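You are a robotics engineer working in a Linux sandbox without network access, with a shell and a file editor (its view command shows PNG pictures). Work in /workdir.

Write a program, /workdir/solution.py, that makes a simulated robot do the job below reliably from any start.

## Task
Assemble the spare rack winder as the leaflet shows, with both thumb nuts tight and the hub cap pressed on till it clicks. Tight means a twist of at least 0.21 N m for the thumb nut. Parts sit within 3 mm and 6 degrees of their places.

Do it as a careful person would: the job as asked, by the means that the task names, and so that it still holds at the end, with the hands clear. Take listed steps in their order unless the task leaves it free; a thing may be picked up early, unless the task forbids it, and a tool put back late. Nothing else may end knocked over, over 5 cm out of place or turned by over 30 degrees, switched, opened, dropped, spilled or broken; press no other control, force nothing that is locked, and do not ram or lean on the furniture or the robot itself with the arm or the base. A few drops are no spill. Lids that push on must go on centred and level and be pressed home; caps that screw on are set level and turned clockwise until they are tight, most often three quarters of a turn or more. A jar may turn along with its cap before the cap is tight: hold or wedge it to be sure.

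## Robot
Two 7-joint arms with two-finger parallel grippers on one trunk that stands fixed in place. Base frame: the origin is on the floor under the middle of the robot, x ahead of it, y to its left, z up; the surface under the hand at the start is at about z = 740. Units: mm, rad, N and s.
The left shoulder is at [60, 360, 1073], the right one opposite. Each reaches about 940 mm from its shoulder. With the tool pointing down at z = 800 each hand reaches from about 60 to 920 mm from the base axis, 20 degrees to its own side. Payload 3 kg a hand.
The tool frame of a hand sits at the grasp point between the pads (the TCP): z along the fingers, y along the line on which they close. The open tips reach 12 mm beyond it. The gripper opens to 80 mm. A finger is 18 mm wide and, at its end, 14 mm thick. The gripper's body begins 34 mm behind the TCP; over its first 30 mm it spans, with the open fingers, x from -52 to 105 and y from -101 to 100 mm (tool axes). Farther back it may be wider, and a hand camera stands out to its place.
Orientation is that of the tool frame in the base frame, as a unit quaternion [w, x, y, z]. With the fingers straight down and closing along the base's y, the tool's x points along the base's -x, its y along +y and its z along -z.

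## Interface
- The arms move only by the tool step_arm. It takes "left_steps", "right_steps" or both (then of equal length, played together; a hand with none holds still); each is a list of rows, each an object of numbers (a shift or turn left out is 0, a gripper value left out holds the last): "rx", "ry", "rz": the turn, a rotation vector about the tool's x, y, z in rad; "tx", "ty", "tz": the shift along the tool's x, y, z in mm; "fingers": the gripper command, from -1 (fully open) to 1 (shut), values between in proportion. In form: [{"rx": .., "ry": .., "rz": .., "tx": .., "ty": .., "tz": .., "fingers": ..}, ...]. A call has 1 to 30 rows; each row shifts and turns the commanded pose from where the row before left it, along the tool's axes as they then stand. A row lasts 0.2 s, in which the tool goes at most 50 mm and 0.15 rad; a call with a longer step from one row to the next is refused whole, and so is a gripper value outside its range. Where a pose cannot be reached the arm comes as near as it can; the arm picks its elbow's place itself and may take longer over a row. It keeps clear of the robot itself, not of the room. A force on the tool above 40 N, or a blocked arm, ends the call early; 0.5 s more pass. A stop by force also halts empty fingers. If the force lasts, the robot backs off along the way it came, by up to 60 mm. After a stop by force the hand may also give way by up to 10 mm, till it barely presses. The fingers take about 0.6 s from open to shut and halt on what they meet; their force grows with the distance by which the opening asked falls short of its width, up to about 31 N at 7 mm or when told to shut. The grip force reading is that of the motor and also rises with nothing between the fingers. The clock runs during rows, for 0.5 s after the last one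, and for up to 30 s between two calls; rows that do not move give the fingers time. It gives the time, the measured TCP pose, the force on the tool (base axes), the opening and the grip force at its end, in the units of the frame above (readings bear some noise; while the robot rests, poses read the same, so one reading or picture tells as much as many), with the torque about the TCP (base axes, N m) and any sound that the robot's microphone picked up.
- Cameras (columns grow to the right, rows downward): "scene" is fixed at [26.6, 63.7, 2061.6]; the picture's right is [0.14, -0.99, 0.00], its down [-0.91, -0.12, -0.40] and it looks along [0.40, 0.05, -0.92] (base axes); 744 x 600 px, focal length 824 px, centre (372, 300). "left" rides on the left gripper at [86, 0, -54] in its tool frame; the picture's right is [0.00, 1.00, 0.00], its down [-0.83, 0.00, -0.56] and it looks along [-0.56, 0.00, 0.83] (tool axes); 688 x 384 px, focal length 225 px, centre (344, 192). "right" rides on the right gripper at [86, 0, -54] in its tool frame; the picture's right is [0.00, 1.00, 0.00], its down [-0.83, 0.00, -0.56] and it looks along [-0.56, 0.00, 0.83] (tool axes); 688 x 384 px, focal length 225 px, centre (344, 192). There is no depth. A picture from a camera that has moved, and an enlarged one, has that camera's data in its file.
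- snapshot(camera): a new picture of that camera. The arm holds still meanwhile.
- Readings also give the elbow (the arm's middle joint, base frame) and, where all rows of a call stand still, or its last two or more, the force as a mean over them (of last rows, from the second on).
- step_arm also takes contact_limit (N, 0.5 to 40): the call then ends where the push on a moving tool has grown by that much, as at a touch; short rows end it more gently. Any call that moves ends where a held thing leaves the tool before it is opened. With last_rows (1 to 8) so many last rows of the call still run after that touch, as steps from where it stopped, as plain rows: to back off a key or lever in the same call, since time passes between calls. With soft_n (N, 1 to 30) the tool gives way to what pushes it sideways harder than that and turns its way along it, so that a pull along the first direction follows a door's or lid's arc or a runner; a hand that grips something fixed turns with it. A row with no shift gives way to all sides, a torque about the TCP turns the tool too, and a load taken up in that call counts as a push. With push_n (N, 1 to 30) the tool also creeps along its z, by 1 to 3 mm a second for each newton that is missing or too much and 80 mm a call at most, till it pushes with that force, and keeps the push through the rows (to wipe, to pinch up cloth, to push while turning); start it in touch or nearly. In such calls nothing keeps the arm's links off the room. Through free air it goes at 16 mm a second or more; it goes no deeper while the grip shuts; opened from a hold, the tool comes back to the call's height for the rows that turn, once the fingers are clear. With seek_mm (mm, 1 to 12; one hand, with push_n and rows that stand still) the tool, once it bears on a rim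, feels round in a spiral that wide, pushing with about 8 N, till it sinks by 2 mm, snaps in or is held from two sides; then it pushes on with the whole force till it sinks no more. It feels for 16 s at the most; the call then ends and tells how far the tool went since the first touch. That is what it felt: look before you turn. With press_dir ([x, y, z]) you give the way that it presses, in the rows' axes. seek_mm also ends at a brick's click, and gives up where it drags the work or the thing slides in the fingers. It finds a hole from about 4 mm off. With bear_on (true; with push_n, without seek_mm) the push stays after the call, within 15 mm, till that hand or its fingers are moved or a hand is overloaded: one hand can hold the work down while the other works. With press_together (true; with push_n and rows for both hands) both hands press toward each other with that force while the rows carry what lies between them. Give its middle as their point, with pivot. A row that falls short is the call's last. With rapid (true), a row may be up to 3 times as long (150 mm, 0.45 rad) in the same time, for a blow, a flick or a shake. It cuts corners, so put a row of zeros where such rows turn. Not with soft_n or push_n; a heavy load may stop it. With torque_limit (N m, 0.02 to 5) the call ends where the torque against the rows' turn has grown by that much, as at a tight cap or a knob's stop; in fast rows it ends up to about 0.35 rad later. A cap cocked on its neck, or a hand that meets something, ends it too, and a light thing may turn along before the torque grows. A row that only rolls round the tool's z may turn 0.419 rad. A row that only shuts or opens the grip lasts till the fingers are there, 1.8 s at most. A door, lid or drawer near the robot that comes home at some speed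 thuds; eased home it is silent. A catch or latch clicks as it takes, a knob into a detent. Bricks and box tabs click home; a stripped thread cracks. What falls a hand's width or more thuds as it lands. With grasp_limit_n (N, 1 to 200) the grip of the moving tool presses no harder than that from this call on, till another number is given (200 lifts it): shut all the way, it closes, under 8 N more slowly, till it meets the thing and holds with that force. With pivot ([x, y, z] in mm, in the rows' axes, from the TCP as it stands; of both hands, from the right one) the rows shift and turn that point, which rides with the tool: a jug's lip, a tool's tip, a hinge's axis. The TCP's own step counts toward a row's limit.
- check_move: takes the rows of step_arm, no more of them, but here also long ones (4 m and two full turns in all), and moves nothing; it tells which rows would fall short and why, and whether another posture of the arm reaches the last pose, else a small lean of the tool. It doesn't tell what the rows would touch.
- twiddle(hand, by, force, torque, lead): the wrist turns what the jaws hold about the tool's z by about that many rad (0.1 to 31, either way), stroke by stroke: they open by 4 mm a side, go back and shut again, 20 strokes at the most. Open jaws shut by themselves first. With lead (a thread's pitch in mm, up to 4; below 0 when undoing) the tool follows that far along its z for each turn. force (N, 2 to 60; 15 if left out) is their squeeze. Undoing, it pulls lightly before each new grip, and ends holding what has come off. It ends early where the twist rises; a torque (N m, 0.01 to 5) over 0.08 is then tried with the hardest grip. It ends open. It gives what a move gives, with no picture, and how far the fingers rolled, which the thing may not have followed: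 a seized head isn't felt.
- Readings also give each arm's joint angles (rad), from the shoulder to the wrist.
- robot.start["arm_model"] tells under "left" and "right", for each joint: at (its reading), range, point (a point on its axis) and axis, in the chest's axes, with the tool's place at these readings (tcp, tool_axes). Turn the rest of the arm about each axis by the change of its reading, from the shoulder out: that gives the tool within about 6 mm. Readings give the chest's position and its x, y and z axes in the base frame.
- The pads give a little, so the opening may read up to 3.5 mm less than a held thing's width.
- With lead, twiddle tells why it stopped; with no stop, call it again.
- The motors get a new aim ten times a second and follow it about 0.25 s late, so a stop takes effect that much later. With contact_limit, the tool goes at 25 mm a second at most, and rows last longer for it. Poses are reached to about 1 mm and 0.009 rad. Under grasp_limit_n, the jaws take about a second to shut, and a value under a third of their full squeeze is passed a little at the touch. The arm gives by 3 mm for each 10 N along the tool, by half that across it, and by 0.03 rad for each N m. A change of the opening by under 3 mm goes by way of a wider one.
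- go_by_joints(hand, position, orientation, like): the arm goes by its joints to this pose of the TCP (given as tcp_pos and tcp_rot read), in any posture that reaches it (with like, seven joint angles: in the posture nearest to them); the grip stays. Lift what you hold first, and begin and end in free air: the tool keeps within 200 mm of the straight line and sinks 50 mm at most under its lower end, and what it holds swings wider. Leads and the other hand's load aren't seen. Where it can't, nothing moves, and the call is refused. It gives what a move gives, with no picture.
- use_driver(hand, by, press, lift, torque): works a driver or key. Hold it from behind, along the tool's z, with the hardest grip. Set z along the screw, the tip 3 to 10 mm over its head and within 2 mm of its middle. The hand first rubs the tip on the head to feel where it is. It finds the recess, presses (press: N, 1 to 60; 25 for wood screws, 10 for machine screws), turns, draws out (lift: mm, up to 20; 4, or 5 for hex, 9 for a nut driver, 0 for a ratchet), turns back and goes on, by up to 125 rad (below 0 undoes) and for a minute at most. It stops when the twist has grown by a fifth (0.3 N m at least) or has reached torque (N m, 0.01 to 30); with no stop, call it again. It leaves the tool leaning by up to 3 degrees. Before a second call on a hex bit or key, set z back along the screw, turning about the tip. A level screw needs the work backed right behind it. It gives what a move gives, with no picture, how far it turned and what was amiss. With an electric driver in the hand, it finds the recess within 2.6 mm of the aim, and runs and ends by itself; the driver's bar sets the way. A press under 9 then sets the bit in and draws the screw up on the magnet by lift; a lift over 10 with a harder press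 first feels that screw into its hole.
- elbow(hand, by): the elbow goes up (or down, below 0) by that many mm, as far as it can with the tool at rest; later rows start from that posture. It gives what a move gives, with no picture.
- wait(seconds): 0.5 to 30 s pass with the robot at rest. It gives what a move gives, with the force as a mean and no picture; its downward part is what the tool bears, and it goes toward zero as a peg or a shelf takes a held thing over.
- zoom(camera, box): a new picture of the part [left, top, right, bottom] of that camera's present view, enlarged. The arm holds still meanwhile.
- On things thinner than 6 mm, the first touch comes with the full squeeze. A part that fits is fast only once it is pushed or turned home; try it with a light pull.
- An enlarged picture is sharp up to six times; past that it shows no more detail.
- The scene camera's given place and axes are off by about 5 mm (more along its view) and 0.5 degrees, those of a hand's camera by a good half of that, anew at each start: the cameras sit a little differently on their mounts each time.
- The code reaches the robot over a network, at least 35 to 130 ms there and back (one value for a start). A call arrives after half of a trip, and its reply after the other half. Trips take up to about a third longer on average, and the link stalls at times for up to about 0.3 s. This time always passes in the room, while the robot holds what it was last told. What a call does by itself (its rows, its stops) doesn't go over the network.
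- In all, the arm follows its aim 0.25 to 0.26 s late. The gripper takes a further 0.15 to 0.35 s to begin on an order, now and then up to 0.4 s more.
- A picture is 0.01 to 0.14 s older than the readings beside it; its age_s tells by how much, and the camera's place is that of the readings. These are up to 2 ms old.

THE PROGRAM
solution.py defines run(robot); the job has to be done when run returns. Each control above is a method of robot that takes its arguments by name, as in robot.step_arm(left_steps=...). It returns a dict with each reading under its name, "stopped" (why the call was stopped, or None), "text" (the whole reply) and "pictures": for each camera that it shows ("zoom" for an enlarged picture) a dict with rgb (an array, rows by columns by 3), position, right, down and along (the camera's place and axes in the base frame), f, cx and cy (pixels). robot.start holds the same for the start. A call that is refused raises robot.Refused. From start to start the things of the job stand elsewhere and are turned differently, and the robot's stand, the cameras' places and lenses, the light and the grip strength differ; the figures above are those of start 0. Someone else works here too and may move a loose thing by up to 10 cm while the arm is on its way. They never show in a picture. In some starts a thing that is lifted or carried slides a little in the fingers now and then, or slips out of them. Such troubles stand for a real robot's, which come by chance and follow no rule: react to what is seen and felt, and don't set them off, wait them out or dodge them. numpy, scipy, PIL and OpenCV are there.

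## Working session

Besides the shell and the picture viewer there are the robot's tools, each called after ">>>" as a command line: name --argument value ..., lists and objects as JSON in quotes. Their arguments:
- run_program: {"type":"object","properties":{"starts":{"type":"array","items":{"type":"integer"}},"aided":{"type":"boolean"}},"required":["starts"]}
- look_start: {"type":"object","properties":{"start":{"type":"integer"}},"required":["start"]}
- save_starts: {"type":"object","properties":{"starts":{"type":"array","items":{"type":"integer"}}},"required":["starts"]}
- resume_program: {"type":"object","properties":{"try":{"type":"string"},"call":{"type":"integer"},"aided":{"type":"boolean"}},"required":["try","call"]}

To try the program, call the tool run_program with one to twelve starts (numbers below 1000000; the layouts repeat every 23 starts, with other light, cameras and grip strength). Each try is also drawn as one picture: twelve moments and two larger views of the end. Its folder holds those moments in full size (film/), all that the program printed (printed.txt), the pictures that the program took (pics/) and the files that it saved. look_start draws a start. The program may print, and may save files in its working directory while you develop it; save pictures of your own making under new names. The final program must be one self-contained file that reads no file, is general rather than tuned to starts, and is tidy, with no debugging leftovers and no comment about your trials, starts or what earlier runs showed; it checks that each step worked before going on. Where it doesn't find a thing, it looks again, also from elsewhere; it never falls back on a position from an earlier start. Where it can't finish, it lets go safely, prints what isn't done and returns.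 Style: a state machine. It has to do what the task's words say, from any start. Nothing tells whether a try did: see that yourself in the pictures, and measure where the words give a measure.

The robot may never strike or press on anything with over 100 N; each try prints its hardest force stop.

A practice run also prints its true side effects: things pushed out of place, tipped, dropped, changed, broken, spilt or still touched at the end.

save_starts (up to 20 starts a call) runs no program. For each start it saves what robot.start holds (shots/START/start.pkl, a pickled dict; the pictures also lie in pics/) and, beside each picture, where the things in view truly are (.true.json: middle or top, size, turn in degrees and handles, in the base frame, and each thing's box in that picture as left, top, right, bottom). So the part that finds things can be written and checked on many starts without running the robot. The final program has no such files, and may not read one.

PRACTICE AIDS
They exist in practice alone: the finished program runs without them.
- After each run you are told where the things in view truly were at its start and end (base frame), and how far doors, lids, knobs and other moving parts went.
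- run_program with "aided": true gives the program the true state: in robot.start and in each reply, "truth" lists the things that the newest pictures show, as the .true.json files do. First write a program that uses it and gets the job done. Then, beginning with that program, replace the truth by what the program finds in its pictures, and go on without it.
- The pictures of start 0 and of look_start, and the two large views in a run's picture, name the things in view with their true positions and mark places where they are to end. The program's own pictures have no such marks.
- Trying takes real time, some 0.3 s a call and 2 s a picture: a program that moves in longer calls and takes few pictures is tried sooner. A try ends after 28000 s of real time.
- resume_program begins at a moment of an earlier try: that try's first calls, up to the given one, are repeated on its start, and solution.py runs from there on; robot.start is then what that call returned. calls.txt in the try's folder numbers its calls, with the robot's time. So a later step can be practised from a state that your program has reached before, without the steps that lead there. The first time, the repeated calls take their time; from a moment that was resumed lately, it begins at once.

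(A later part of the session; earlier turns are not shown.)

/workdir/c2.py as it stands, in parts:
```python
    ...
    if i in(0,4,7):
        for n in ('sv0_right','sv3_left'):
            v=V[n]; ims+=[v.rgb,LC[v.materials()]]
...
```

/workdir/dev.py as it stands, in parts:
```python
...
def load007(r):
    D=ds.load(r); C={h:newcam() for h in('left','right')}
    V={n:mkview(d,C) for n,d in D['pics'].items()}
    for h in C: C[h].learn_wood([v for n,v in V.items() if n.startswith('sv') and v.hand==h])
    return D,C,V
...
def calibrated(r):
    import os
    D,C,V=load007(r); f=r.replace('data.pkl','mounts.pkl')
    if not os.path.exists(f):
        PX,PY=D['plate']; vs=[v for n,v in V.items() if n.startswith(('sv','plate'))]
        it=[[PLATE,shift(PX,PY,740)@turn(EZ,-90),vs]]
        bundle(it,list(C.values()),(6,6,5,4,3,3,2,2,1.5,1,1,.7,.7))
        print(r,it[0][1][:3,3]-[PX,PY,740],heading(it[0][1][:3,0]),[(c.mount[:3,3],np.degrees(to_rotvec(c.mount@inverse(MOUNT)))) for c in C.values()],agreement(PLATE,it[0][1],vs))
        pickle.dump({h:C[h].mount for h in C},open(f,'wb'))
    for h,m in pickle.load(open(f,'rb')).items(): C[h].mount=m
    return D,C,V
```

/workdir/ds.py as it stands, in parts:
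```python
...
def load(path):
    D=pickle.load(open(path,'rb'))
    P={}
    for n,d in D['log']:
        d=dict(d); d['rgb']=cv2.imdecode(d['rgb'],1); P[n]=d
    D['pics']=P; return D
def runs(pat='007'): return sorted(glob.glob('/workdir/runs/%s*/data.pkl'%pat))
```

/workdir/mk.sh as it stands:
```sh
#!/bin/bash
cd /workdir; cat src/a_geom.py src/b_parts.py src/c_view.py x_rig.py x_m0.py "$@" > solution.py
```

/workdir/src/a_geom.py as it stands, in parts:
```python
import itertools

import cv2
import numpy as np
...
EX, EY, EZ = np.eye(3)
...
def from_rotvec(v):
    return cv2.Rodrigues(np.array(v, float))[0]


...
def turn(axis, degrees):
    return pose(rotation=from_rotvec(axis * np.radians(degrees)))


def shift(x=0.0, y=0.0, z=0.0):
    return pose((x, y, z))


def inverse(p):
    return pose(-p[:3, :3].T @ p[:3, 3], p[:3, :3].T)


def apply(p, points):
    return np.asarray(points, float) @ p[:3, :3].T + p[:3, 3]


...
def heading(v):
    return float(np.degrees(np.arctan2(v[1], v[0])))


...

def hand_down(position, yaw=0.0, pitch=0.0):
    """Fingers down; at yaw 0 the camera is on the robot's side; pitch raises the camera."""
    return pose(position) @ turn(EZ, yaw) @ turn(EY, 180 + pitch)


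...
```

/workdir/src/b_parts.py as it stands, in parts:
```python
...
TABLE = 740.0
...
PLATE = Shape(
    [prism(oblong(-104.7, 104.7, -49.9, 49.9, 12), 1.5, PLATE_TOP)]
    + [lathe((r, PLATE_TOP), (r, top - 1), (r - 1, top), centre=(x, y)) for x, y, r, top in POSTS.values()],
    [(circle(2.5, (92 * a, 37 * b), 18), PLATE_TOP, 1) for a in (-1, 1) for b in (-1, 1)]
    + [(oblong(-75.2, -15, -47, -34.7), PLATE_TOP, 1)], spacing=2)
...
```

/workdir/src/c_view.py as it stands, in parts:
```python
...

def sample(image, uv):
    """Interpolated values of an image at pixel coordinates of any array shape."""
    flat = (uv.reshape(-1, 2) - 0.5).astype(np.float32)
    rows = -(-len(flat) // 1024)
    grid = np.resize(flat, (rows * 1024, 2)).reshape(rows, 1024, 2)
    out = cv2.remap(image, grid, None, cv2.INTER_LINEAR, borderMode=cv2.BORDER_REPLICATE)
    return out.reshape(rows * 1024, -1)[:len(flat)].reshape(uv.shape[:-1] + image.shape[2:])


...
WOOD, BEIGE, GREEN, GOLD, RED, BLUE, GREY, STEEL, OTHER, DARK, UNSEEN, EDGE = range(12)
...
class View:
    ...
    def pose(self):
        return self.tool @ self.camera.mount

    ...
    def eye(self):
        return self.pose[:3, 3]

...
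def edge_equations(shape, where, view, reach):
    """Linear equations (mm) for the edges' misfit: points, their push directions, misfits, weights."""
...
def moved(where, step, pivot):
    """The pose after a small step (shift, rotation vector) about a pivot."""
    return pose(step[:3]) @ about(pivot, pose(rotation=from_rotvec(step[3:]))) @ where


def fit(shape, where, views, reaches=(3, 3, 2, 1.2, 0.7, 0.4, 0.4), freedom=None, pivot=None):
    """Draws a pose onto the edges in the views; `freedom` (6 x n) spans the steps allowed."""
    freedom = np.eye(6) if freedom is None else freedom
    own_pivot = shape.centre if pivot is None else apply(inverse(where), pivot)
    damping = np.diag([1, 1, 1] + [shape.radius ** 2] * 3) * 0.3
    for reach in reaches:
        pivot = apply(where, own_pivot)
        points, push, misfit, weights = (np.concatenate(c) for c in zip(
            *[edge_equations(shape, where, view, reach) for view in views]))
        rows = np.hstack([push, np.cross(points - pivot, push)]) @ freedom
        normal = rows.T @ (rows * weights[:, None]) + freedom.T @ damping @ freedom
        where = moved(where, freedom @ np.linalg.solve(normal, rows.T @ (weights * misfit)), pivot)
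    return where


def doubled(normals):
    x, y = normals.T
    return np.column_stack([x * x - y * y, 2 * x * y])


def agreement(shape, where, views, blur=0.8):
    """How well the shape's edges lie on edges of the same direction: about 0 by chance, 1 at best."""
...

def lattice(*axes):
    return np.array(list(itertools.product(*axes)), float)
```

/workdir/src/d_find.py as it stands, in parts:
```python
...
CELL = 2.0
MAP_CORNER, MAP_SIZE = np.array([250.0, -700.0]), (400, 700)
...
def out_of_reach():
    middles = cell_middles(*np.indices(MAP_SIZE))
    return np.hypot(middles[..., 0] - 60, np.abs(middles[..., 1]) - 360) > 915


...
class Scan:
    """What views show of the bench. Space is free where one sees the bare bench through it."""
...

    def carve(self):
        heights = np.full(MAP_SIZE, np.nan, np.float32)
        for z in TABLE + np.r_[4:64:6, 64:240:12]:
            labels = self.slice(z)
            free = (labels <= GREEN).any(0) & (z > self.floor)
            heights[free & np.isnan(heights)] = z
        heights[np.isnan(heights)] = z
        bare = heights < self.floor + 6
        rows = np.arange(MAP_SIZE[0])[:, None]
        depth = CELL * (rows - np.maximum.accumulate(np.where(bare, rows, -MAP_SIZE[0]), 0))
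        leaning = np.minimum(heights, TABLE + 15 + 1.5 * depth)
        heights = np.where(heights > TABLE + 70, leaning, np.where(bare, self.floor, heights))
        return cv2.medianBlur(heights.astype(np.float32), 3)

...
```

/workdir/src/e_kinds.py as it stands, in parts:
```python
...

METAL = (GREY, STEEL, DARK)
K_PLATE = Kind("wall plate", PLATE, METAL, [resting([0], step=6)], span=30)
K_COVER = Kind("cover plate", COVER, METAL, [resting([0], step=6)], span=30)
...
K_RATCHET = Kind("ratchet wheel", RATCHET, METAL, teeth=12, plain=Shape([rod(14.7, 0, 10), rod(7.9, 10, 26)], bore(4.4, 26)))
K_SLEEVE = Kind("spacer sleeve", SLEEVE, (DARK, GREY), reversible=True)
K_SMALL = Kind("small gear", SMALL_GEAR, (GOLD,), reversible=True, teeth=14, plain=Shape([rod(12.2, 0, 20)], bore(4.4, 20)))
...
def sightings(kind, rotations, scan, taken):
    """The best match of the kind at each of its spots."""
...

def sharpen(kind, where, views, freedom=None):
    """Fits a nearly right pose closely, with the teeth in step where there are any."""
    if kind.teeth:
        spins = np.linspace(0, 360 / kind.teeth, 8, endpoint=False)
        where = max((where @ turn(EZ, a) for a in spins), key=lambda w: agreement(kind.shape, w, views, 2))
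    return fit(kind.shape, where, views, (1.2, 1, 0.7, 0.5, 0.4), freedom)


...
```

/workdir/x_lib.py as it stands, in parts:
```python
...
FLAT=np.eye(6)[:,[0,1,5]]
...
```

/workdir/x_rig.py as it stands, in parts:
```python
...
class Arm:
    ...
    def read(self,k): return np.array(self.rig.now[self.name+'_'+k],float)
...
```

```bash
cd /workdir; export OMP_NUM_THREADS=1; cp -r src old/src1; python3 - <<'EOF'
s=open('src/a_geom.py').read()
s=s.replace('''import itertools

import cv2''','''"""Assembles the spare rack winder.

The hand cameras are calibrated on the wall plate and the bench is surveyed. Then a state machine (class Job)
takes the leaflet's steps in order: look closely, plan a grasp, pick, put on, and check by sight.
"""
import itertools
from collections import Counter, namedtuple

import cv2''')
s=s.replace('''def hand_down(''','''def turn_between(a, b):
    """The angle of the rotation from one pose to another."""
    return float(np.degrees(np.arccos(np.clip(((a[:3, :3] * b[:3, :3]).sum() - 1) / 2, -1, 1))))


def lattice(*axes):
    return np.array(list(itertools.product(*axes)), float)


def hand_down(''')
open('src/a_geom.py','w').write(s)

s=open('src/c_view.py').read()
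s=s[:s.index("\n\ndef lattice(")]
old=s[s.index("def fit("):s.index("def doubled(")]
new='''def fit(shape, where, views, reaches, freedom=np.eye(6), doubt=np.inf, pivot=None):
    """Draws a pose onto the edges in the views, looking as far as each of the reaches (mm) in turn.

    The columns of `freedom` are the steps allowed; `doubt` is how far the given pose may be off along each.
    """
    own_pivot = shape.centre if pivot is None else apply(inverse(where), pivot)
    damping = freedom.T @ np.diag([0.3] * 3 + [0.3 * shape.radius ** 2] * 3) @ freedom
    gone = np.zeros(freedom.shape[1])
    spring = (0.6 / (gone + doubt)) ** 2
    for reach in reaches:
        pivot = apply(where, own_pivot)
        points, push, misfit, weights = (np.concatenate(column) for column in zip(
            *[edge_equations(shape, where, view, reach) for view in views]))
        rows = np.hstack([push, np.cross(points - pivot, push)]) @ freedom
        normal = rows.T @ (rows * weights[:, None]) + damping + np.diag(spring)
        step = np.linalg.solve(normal, rows.T @ (weights * misfit) - spring * gone)
        where, gone = moved(where, freedom @ step, pivot), gone + step
    return where


def calibrate(shape, where, views, reaches):
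    """Fits the cameras' mounts together with the pose of a shape that lies flat on the bench."""
    cameras = list(dict.fromkeys(view.camera for view in views))
    for reach in reaches:
        size = 3 + 6 * len(cameras)
        normal, right = np.eye(size) * 0.3, np.zeros(size)
        for view in views:
            points, push, misfit, weights = edge_equations(shape, where, view, reach)
            rows, at, axes = np.zeros((len(points), size)), 3 + 6 * cameras.index(view.camera), view.pose[:3, :3]
            rows[:, :3] = np.hstack([push, np.cross(points - where[:3, 3], push) / 50]) @ FLAT
            rows[:, at:at + 6] = -np.hstack([push @ axes, np.cross(points - view.eye, push) @ axes / 400])
            normal += rows.T @ (rows * weights[:, None])
            right += rows.T @ (weights * misfit)
        step = np.linalg.solve(normal, right)
        where = moved(where, FLAT @ (step[:3] / (1, 1, 50)), where[:3, 3])
        for camera, change in zip(cameras, step[3:].reshape(-1, 6)):
            camera.mount = camera.mount @ pose(change[:3], from_rotvec(change[3:] / 400))
    return where


'''
s=s.replace(old,new)
s=s.replace("def sample(image, uv):","FLAT = np.eye(6)[:, [0, 1, 5]]\n\n\ndef sample(image, uv):")
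open('src/c_view.py','w').write(s)

s=open('src/d_find.py').read()
s=s.replace('''        depth = CELL * (rows - np.maximum.accumulate(np.where(bare, rows, -MAP_SIZE[0]), 0))
        leaning = np.minimum(heights, TABLE + 15 + 1.5 * depth)
        heights = np.where(heights > TABLE + 70, leaning, np.where(bare, self.floor, heights))
''','''        front = np.maximum.accumulate(np.where(bare, rows, -1), 0)
        leaning = np.minimum(heights, TABLE + 15 + 1.5 * CELL * (rows - front))
        heights = np.where(bare | (front < 0), self.floor, np.where(heights > TABLE + 70, leaning, heights))
''').replace('''    def carve(self):
''','''    def carve(self):
        """The height of each cell. What is too tall to be seen over is taken to lean back from its foot."""
''')
open('src/d_find.py','w').write(s)
s=open('src/e_kinds.py').read()
s=s.replace("METAL = (GREY, STEEL, DARK)","METAL = (GREY, DARK)").replace('PLATE, METAL, [resting','PLATE, (STEEL, DARK), [resting').replace("SLEEVE, (DARK, GREY)","SLEEVE, METAL")
s=s.replace("def sharpen(kind, where, views, freedom=None):","def sharpen(kind, where, views, **limits):").replace("(1.2, 1, 0.7, 0.5, 0.4), freedom)","(1.2, 1, 0.7, 0.5, 0.4), **limits)")
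open('src/e_kinds.py','w').write(s)
EOF
cat > c10.py <<'EOF'
from dev import *
rng=np.random.default_rng(0)
for i in sys.argv[1:]:
    r=ds.runs()[int(i)]; D,C,V=load007(r); PX,PY=D['plate']; good=pickle.load(open(r.replace('data.pkl','mounts.pkl'),'rb'))
    t=time.time(); vs=[V[n] for n in('sv0_left','sv0_right','sv1_left','sv1_right')]
    S=Scan(vs); F=list(sightings(K_PLATE,K_PLATE.rests[0],S,out_of_reach())); F.sort(key=lambda f:-f.likeness); W=F[0].where
    t1=time.time()-t
    W=shift(*W[:2,3],740)@turn(EZ,heading(W[:3,0]))
    e0=W[:2,3]-[PX,PY],heading(W[:3,0])
    pv=[v for n,v in V.items() if n.startswith('plate')]
    W=calibrate(PLATE,W,pv,(10,10,8,8,6,6,4,4,3,2,1.5,1,1,.7,.7)); h=pv[0].hand
    print(i,'%.1fs'%t1,['%.2f'%f.likeness for f in F[:3]],e0[0],'%.1f'%e0[1],'->',W[:2,3]-[PX,PY],'%.2f'%heading(W[:3,0]),C[h].mount[:3,3]-good[h][:3,3],['%.2f'%agreement(PLATE,W,[v]) for v in pv])
EOF
python3 c10.py 0 1 2 3 4 5 > /tmp/a.txt & python3 c10.py 6 7 8 9 10 11 > /tmp/b.txt; wait; cat /tmp/a.txt /tmp/b.txt
```

```text
0 3.1s ['0.88'] [-2.78 -6.24] -89.9 -> [-0.28  0.  ] -90.02 [ 0.46 -0.32 -0.3 ] ['0.73', '0.75', '0.74']
1 3.8s ['0.98', '0.28'] [0.34 3.62] -90.0 -> [-0.18  0.27] -89.93 [ 0.34 -0.05  0.04] ['0.76', '0.78', '0.76']
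2 7.5s ['0.95', '0.34', '0.14'] [2.58 2.15] -89.7 -> [-0.13 -0.15] -89.38 [ 0.07 -1.34  0.04] ['0.70', '0.73', '0.70']
3 3.6s ['1.00', '0.23'] [-0.3  -1.64] -90.3 -> [-0.    0.06] -89.61 [ 0.62 -0.93  0.09] ['0.76', '0.78', '0.77']
4 4.7s ['0.72', '0.19'] [ 0.65 -3.22] -89.4 -> [-0.08  0.11] -90.01 [-0.11  0.04 -0.18] ['0.72', '0.75', '0.76']
5 3.4s ['1.05'] [ 0.4  -1.66] -89.9 -> [-0.41  0.28] -89.18 [ 0.35 -1.52  0.37] ['0.75', '0.79', '0.78']
6 2.6s ['0.91'] [ 0.18 -2.03] -89.6 -> [ 0.   -0.09] -90.19 [-0.57  0.25  0.68] ['0.72', '0.75', '0.75']
7 2.7s ['0.82'] [0.55 4.86] 89.7 -> [-0.58  0.18] 89.84 [1.02 0.17 0.94] ['0.46', '0.56', '0.41']
8 3.4s ['1.01'] [-2.29  2.36] -89.8 -> [-0.21 -0.05] -89.85 [ 0.36 -0.42  0.05] ['0.76', '0.79', '0.75']
9 3.8s ['0.96'] [0.96 0.52] -90.0 -> [-0.01  0.34] -90.31 [0.2  0.24 0.19] ['0.76', '0.79', '0.78']
10 3.1s ['1.07'] [0.64 0.75] -90.0 -> [-0.01  0.6 ] -89.96 [ 0.13 -0.37 -0.06] ['0.78', '0.78', '0.77']
11 4.7s ['0.75', '0.26'] [ 8.38 -3.95] -89.8 -> [-0.21  0.18] -91.90 [-1.12  4.84 -0.1 ] ['0.78', '0.74', '0.79']
```

```bash
cd /workdir && ls -la . src && wc -l src/* && cat src/a_geom.py src/b_parts.py
```

```text
.:
total 240
drwxr-xr-x  9 agent agent  4096 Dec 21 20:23 .
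drwxr-xr-x 22 root  root   4096 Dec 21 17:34 ..
-rw-r--r--  1 agent agent  2276 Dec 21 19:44 c1.py
-rw-r--r--  1 agent agent   853 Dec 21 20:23 c10.py
-rw-r--r--  1 agent agent   259 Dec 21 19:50 c2.py
-rw-r--r--  1 agent agent   484 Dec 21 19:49 c3.py
-rw-r--r--  1 agent agent   638 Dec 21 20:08 c4.py
-rw-r--r--  1 agent agent    52 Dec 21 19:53 c5.py
-rw-r--r--  1 agent agent   636 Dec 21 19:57 c6.py
-rw-r--r--  1 agent agent  1011 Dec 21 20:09 c7.py
-rw-r--r--  1 agent agent  1288 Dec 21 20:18 c8.py
-rw-r--r--  1 agent agent   732 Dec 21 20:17 c9.py
-rw-r--r--  1 agent agent   457 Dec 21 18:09 cams0.pkl
-rw-r--r--  1 agent agent   457 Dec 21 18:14 cams0b.pkl
-rw-r--r--  1 agent agent  5785 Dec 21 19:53 dev.py
-rw-r--r--  1 agent agent   287 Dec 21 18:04 ds.py
-rw-r--r--  1 agent agent  1021 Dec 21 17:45 e1.py
-rw-r--r--  1 agent agent  1749 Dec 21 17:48 e2.py
-rw-r--r--  1 agent agent  1639 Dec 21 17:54 e3.py
-rw-r--r--  1 agent agent  2515 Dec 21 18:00 e4.py
-rw-r--r--  1 agent agent  1440 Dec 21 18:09 g1.py
-rw-r--r--  1 agent agent   870 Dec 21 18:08 g2.py
-rw-r--r--  1 agent agent   690 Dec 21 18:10 g3.py
-rw-r--r--  1 agent agent  3569 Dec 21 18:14 g4.py
-rw-r--r--  1 agent agent  3361 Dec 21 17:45 lib0.py
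-rwxr-xr-x  1 agent agent   108 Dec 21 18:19 mk.sh
-rw-r--r--  1 agent agent   754 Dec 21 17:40 mont.py
drwxr-xr-x  4 agent agent  4096 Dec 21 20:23 old
drwxr-xr-x  2 agent agent  4096 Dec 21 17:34 pics
drwxr-xr-x 28 agent agent  4096 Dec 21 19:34 runs
drwxr-xr-x 31 agent agent  4096 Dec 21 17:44 shots
-rw-r--r--  1 agent agent 26869 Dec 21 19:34 solution.py
drwxr-xr-x  2 agent agent  4096 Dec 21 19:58 src
drwxr-xr-x  3 agent agent  4096 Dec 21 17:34 start0
-rw-r--r--  1 agent agent   779 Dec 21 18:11 t1.py
-rw-r--r--  1 agent agent   790 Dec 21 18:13 t2.py
-rw-r--r--  1 agent agent  2135 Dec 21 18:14 t3.py
-rw-r--r--  1 agent agent  1198 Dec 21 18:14 t4.py
-rw-r--r--  1 agent agent   339 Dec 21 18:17 t5.py
-rw-r--r--  1 agent agent   280 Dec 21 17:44 tr.py
drwxr-xr-x  2 agent agent  4096 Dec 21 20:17 v
-rw-r--r--  1 agent agent  3062 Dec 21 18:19 x1.py
-rw-r--r--  1 agent agent  1329 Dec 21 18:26 x2.py
-rw-r--r--  1 agent agent  3538 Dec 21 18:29 x3.py
-rw-r--r--  1 agent agent  1120 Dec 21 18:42 x4.py
-rw-r--r--  1 agent agent  3936 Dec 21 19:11 x5.py
-rw-r--r--  1 agent agent  2326 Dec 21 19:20 x6.py
-rw-r--r--  1 agent agent  3011 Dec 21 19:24 x7.py
-rw-r--r--  1 agent agent  3035 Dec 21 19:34 x8.py
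-rw-r--r--  1 agent agent  1774 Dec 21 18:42 x_lib.py
-rw-r--r--  1 agent agent   337 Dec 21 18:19 x_m0.py
-rw-r--r--  1 agent agent  4139 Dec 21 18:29 x_rig.py

src:
total 52
drwxr-xr-x 2 agent agent  4096 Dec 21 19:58 .
drwxr-xr-x 9 agent agent  4096 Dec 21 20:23 ..
-rw-r--r-- 1 agent agent  7610 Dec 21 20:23 a_geom.py
-rw-r--r-- 1 agent agent  2961 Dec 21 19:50 b_parts.py
-rw-r--r-- 1 agent agent 11996 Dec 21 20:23 c_view.py
-rw-r--r-- 1 agent agent  5263 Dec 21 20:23 d_find.py
-rw-r--r-- 1 agent agent  8899 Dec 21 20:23 e_kinds.py
  208 src/a_geom.py
   54 src/b_parts.py
  240 src/c_view.py
  109 src/d_find.py
  183 src/e_kinds.py
  794 total
"""Assembles the spare rack winder.

The hand cameras are calibrated on the wall plate and the bench is surveyed. Then a state machine (class Job)
takes the leaflet's steps in order: look closely, plan a grasp, pick, put on, and check by sight.
"""
import itertools
from collections import Counter, namedtuple

import cv2
import numpy as np
from scipy import ndimage
from scipy.spatial import ConvexHull
from scipy.spatial.transform import Rotation

# --------------------------------------------------------------------------
# Poses (4 x 4 matrices, mm; angles in degrees unless a rotation vector)
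# --------------------------------------------------------------------------

EX, EY, EZ = np.eye(3)


def unit(v):
    return v / np.maximum(np.linalg.norm(v, axis=-1, keepdims=True), 1e-9)


def pose(position=(0, 0, 0), rotation=None):
    out = np.eye(4)
    out[:3, 3] = position
    if rotation is not None:
        out[:3, :3] = rotation
    return out


def from_rotvec(v):
    return cv2.Rodrigues(np.array(v, float))[0]


def to_rotvec(rotation):
    return Rotation.from_matrix(rotation[:3, :3]).as_rotvec()


def turn(axis, degrees):
    return pose(rotation=from_rotvec(axis * np.radians(degrees)))


def shift(x=0.0, y=0.0, z=0.0):
    return pose((x, y, z))


def inverse(p):
    return pose(-p[:3, :3].T @ p[:3, 3], p[:3, :3].T)


def apply(p, points):
    return np.asarray(points, float) @ p[:3, :3].T + p[:3, 3]


def angle_between(a, b):
    return float(np.degrees(np.arccos(np.clip(unit(a) @ unit(b), -1, 1))))


def heading(v):
    return float(np.degrees(np.arctan2(v[1], v[0])))


def wrap(degrees, period=360.0):
    return (degrees + period / 2) % period - period / 2


def swing(a, b):
    """The smallest rotation that takes direction a to direction b."""
    axis = np.cross(a, b)
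    if np.linalg.norm(axis) < 1e-9:
        axis = np.cross(a, EX if abs(a[0]) < 0.9 else EY)
    return turn(unit(axis), angle_between(a, b))


def about(point, rotation):
    """A rotation about a point."""
    return pose(point) @ rotation @ pose(-np.asarray(point, float))


def turn_between(a, b):
    """The angle of the rotation from one pose to another."""
    return float(np.degrees(np.arccos(np.clip(((a[:3, :3] * b[:3, :3]).sum() - 1) / 2, -1, 1))))


def lattice(*axes):
    return np.array(list(itertools.product(*axes)), float)


def hand_down(position, yaw=0.0, pitch=0.0):
    """Fingers down; at yaw 0 the camera is on the robot's side; pitch raises the camera."""
    return pose(position) @ turn(EZ, yaw) @ turn(EY, 180 + pitch)


# --------------------------------------------------------------------------
# Shapes
# --------------------------------------------------------------------------

def polar(radii, degrees, centre=(0, 0)):
    a = np.radians(degrees)
    return np.stack([radii * np.cos(a), radii * np.sin(a)], 1) + centre


def circle(radius, centre=(0, 0), count=36):
    return polar(radius, np.arange(count) * 360 / count, centre)


def toothed(count, profile):
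    """An outline that repeats the profile's (share of the pitch, radius) corners."""
    share, radius = np.array(profile, float).T
    return polar(np.tile(radius, count), ((np.arange(count)[:, None] + share) * 360 / count).ravel())


def oblong(x0, x1, y0, y1, radius=0.0):
    corners = [(x1 - radius, y1 - radius), (x0 + radius, y1 - radius),
               (x0 + radius, y0 + radius), (x1 - radius, y0 + radius)]
    if not radius:
        return np.array(corners, float)
    return np.vstack([polar(radius, 90 * k + np.linspace(0, 90, 7), c) for k, c in enumerate(corners)])


def at_height(outline, z):
    return np.column_stack([outline, np.full(len(outline), float(z))])


class Solid:
    """A body lofted through (outline, height) rings; `core` is a convex outline inside it."""

    def __init__(self, *rings, core=None):
        self.rings = np.array([at_height(outline, z) for outline, z in rings])
        self.corners = self.rings.reshape(-1, 3)
        inner = self.corners if core is None else np.vstack([at_height(core, rings[k][1]) for k in (0, -1)])
        self.planes = np.unique(ConvexHull(inner).equations.round(4), axis=0)

    def edges(self):
        """Each edge as start, end and the normals of the two faces that meet in it."""
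        lo, ahead = self.rings, np.roll(self.rings, -1, 1)
        sides = unit(np.cross(ahead[:-1] - lo[:-1], lo[1:] - lo[:-1]))
        lid = np.broadcast_to(EZ, sides[:1].shape)
        faces = np.concatenate([-lid, sides, lid])
        around = (lo, ahead, faces[:-1], faces[1:])
        upward = (lo[:-1], lo[1:], np.roll(sides, 1, 1), sides)
        return [np.vstack([a.reshape(-1, 3), b.reshape(-1, 3)]) for a, b in zip(around, upward)]


def prism(outline, z0, z1, core=None):
    return Solid((outline, z0), (outline, z1), core=core)


def lathe(*profile, centre=(0, 0)):
    return Solid(*[(circle(radius, centre), z) for radius, z in profile])


def rod(radius, z0, z1, centre=(0, 0)):
    return lathe((radius, z0), (radius, z1), centre=centre)


class Shape:
    """Solids, and outlines drawn on their level faces as (outline, height, +1 on top or -1 below)."""

    def __init__(self, solids, marks=(), spacing=1.2):
        self.solids = solids
        self.corners = np.vstack([s.corners for s in solids])
        self.centre = (self.corners.min(0) + self.corners.max(0)) / 2
        self.radius = np.linalg.norm(self.corners - self.centre, axis=1).max()
        edges = [s.edges() for s in solids]
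        for outline, z, side in marks:
            ring = at_height(outline, z)
            normal = np.broadcast_to(side * EZ, ring.shape)
            edges.append([ring, np.roll(ring, -1, 0), normal, normal])
        start, end, n1, n2 = (np.vstack(column) for column in zip(*edges))
        length = np.linalg.norm(end - start, axis=1)
        count = np.maximum(1, np.round(length / spacing)).astype(int)
        edge = np.repeat(np.arange(len(start)), count)
        along = np.concatenate([(np.arange(n) + 0.5) / n for n in count])
        bend = (n1 * n2).sum(1)
        points = start[edge] + along[:, None] * (end - start)[edge]
        keep = np.ones(len(points), bool)
        for s in solids:
            keep &= (points @ s.planes[:, :3].T + s.planes[:, 3]).max(1) > -0.1
        edge, self.points = edge[keep], points[keep]
        self.tangents = unit(end - start)[edge]
        self.n1, self.n2 = n1[edge], n2[edge]
        self.sharp = ((bend < 0.8) | (np.abs(n1[:, 2]) + np.abs(n2[:, 2]) == 2))[edge]
        self.weights = (length / count / spacing)[edge]

    def hides(self, points, eye):
        """Which of the points (own axes) lie behind this shape as seen from the eye."""
        hidden = np.zeros(len(points), bool)
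        for s in self.solids:
            outside = points @ s.planes[:, :3].T + (s.planes[:, 3] + 0.15)
            rate = (eye - points) @ s.planes[:, :3].T
            t = -outside / np.where(np.abs(rate) < 1e-9, 1e-9, rate)
            enter = np.where(rate < 0, t, 0).max(1)
            leave = np.where(rate >= 0, t, 1).min(1)
            hidden |= np.maximum(enter, 0) < leave
        return hidden

    def visible(self, eye, most=2000):
        """Indices of the edge points that show from the eye (own axes), thinned to a number."""
        sight = eye - self.points
        f1, f2 = (np.einsum("ij,ij->i", n, sight) > 0 for n in (self.n1, self.n2))
        index = np.flatnonzero((f1 != f2) | (self.sharp & f1))
        if len(index) > most:
            index = index[np.argsort(index * 0.618034 % 1)[:most]]
        return index[~self.hides(self.points[index], eye)]
# --------------------------------------------------------------------------
# The winder. Each part has its origin under its bore, with z up the bore.
# --------------------------------------------------------------------------

TABLE = 740.0
PLATE_TOP = 8.0
# Posts on the wall plate: x, y, radius, height of the tip.
POSTS = {"left stud": (-72, 0, 3.9, 76.5), "axle": (-20, 0, 3.9, 65.2), "shaft": (25, 0, 3.9, 104),
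         "right stud": (72, 0, 3.9, 76.5), "pin": (50, -30, 2.6, 29), "stop": (31, -36.4, 3, 16.5)}


def box(x0, x1, y0, y1, z0, z1):
    return prism(oblong(x0, x1, y0, y1), z0, z1)


def bore(radius, height, x=0.0):
    return [(circle(radius, (x, 0), 24), 0, -1), (circle(radius, (x, 0), 24), height, 1)]


def wheel(teeth, profile, height):
    return prism(toothed(teeth, profile), 0, height, core=circle(min(r for _, r in profile)))


PLATE = Shape(
    [prism(oblong(-104.7, 104.7, -49.9, 49.9, 12), 1.5, PLATE_TOP)]
    + [lathe((r, PLATE_TOP), (r, top - 1), (r - 1, top), centre=(x, y)) for x, y, r, top in POSTS.values()],
    [(circle(2.5, (92 * a, 37 * b), 18), PLATE_TOP, 1) for a in (-1, 1) for b in (-1, 1)]
    + [(oblong(-75.2, -15, -47, -34.7), PLATE_TOP, 1)], spacing=2)
RATCHET = Shape([wheel(12, [(0, 16), (0.06, 12.6)], 10), rod(7.9, 10, 26)], bore(4.4, 26), spacing=0.8)
PAWL = Shape([rod(6.95, 0, 19.8), prism([(4, -4.7), (27.7, -1.3), (24.1, 3), (4, 5.2)], 0.5, 8.8)],
             bore(3.3, 19.8), spacing=0.8)
DRUM = Shape([rod(27, 0.3, 1.8), rod(26.2, 1.8, 12), rod(27, 12, 13.7)], bore(4.4, 13.7))
LARGE_GEAR = Shape([wheel(46, [(-0.27, 32.3), (-0.09, 35.3), (0.09, 35.3), (0.27, 32.3)], 8), rod(12, 8, 18.6)],
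                   bore(4.3, 18.6), spacing=1.5)
SMALL_GEAR = Shape([wheel(14, [(-0.32, 9.9), (-0.11, 12.8), (0.11, 12.8), (0.32, 9.9)], 20)], bore(4.4, 20))
SLEEVE = Shape([rod(8.9, 0, 47.3)], bore(4.5, 47.3))
COVER = Shape([box(-86, 86, -22, 22, 0, 7.9)],
              [ring for x in (-72, -20, 25, 72) for ring in bore(4.9, 7.9, x)]
              + [(np.array([(-55, 2.4 * s), (-35, 2.4 * s), (-45, 14.3 * s)]), 7.9, 1) for s in (1, -1)])
NUT = Shape([rod(8, 0, 5), rod(13.55, 5, 15)], bore(4.2, 15), spacing=0.8)
CRANK = Shape([rod(10, 0, 30), prism([(6.5, -7.5), (85.7, -5.8), (85.7, 5.8), (6.5, 7.5)], 22, 30),
               lathe((5.4, 30), (9, 35.7), (9, 67.2), (6.7, 70), centre=(80, 0))], bore(4.4, 30))
CAP = Shape([lathe((10.4, 0), (10.4, 12.8), (6.3, 15), (1, 16))], bore(4.4, 16)[:1], spacing=0.8)

# One finger, from the face of its pad outward along y.
FINGER = Shape([box(-9.5, 9.5, -0.5, 15, -10, 12.5), box(-11, 11, 11, 27, -40, -21),
                Solid((oblong(-11, 11, 15, 27), -27), (oblong(-9.5, 9.5, 8, 15), -10))], spacing=50)


PALM = Shape([Solid((oblong(-30, 30, -102, 102), -66), (oblong(-19, 19, -102, 102), -34))], spacing=50)


def hand_parts(tool, opening):
    return [(PALM, tool)] + [(FINGER, tool @ turn(EZ, a) @ shift(0, opening / 2, 0)) for a in (0, 180)]
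```

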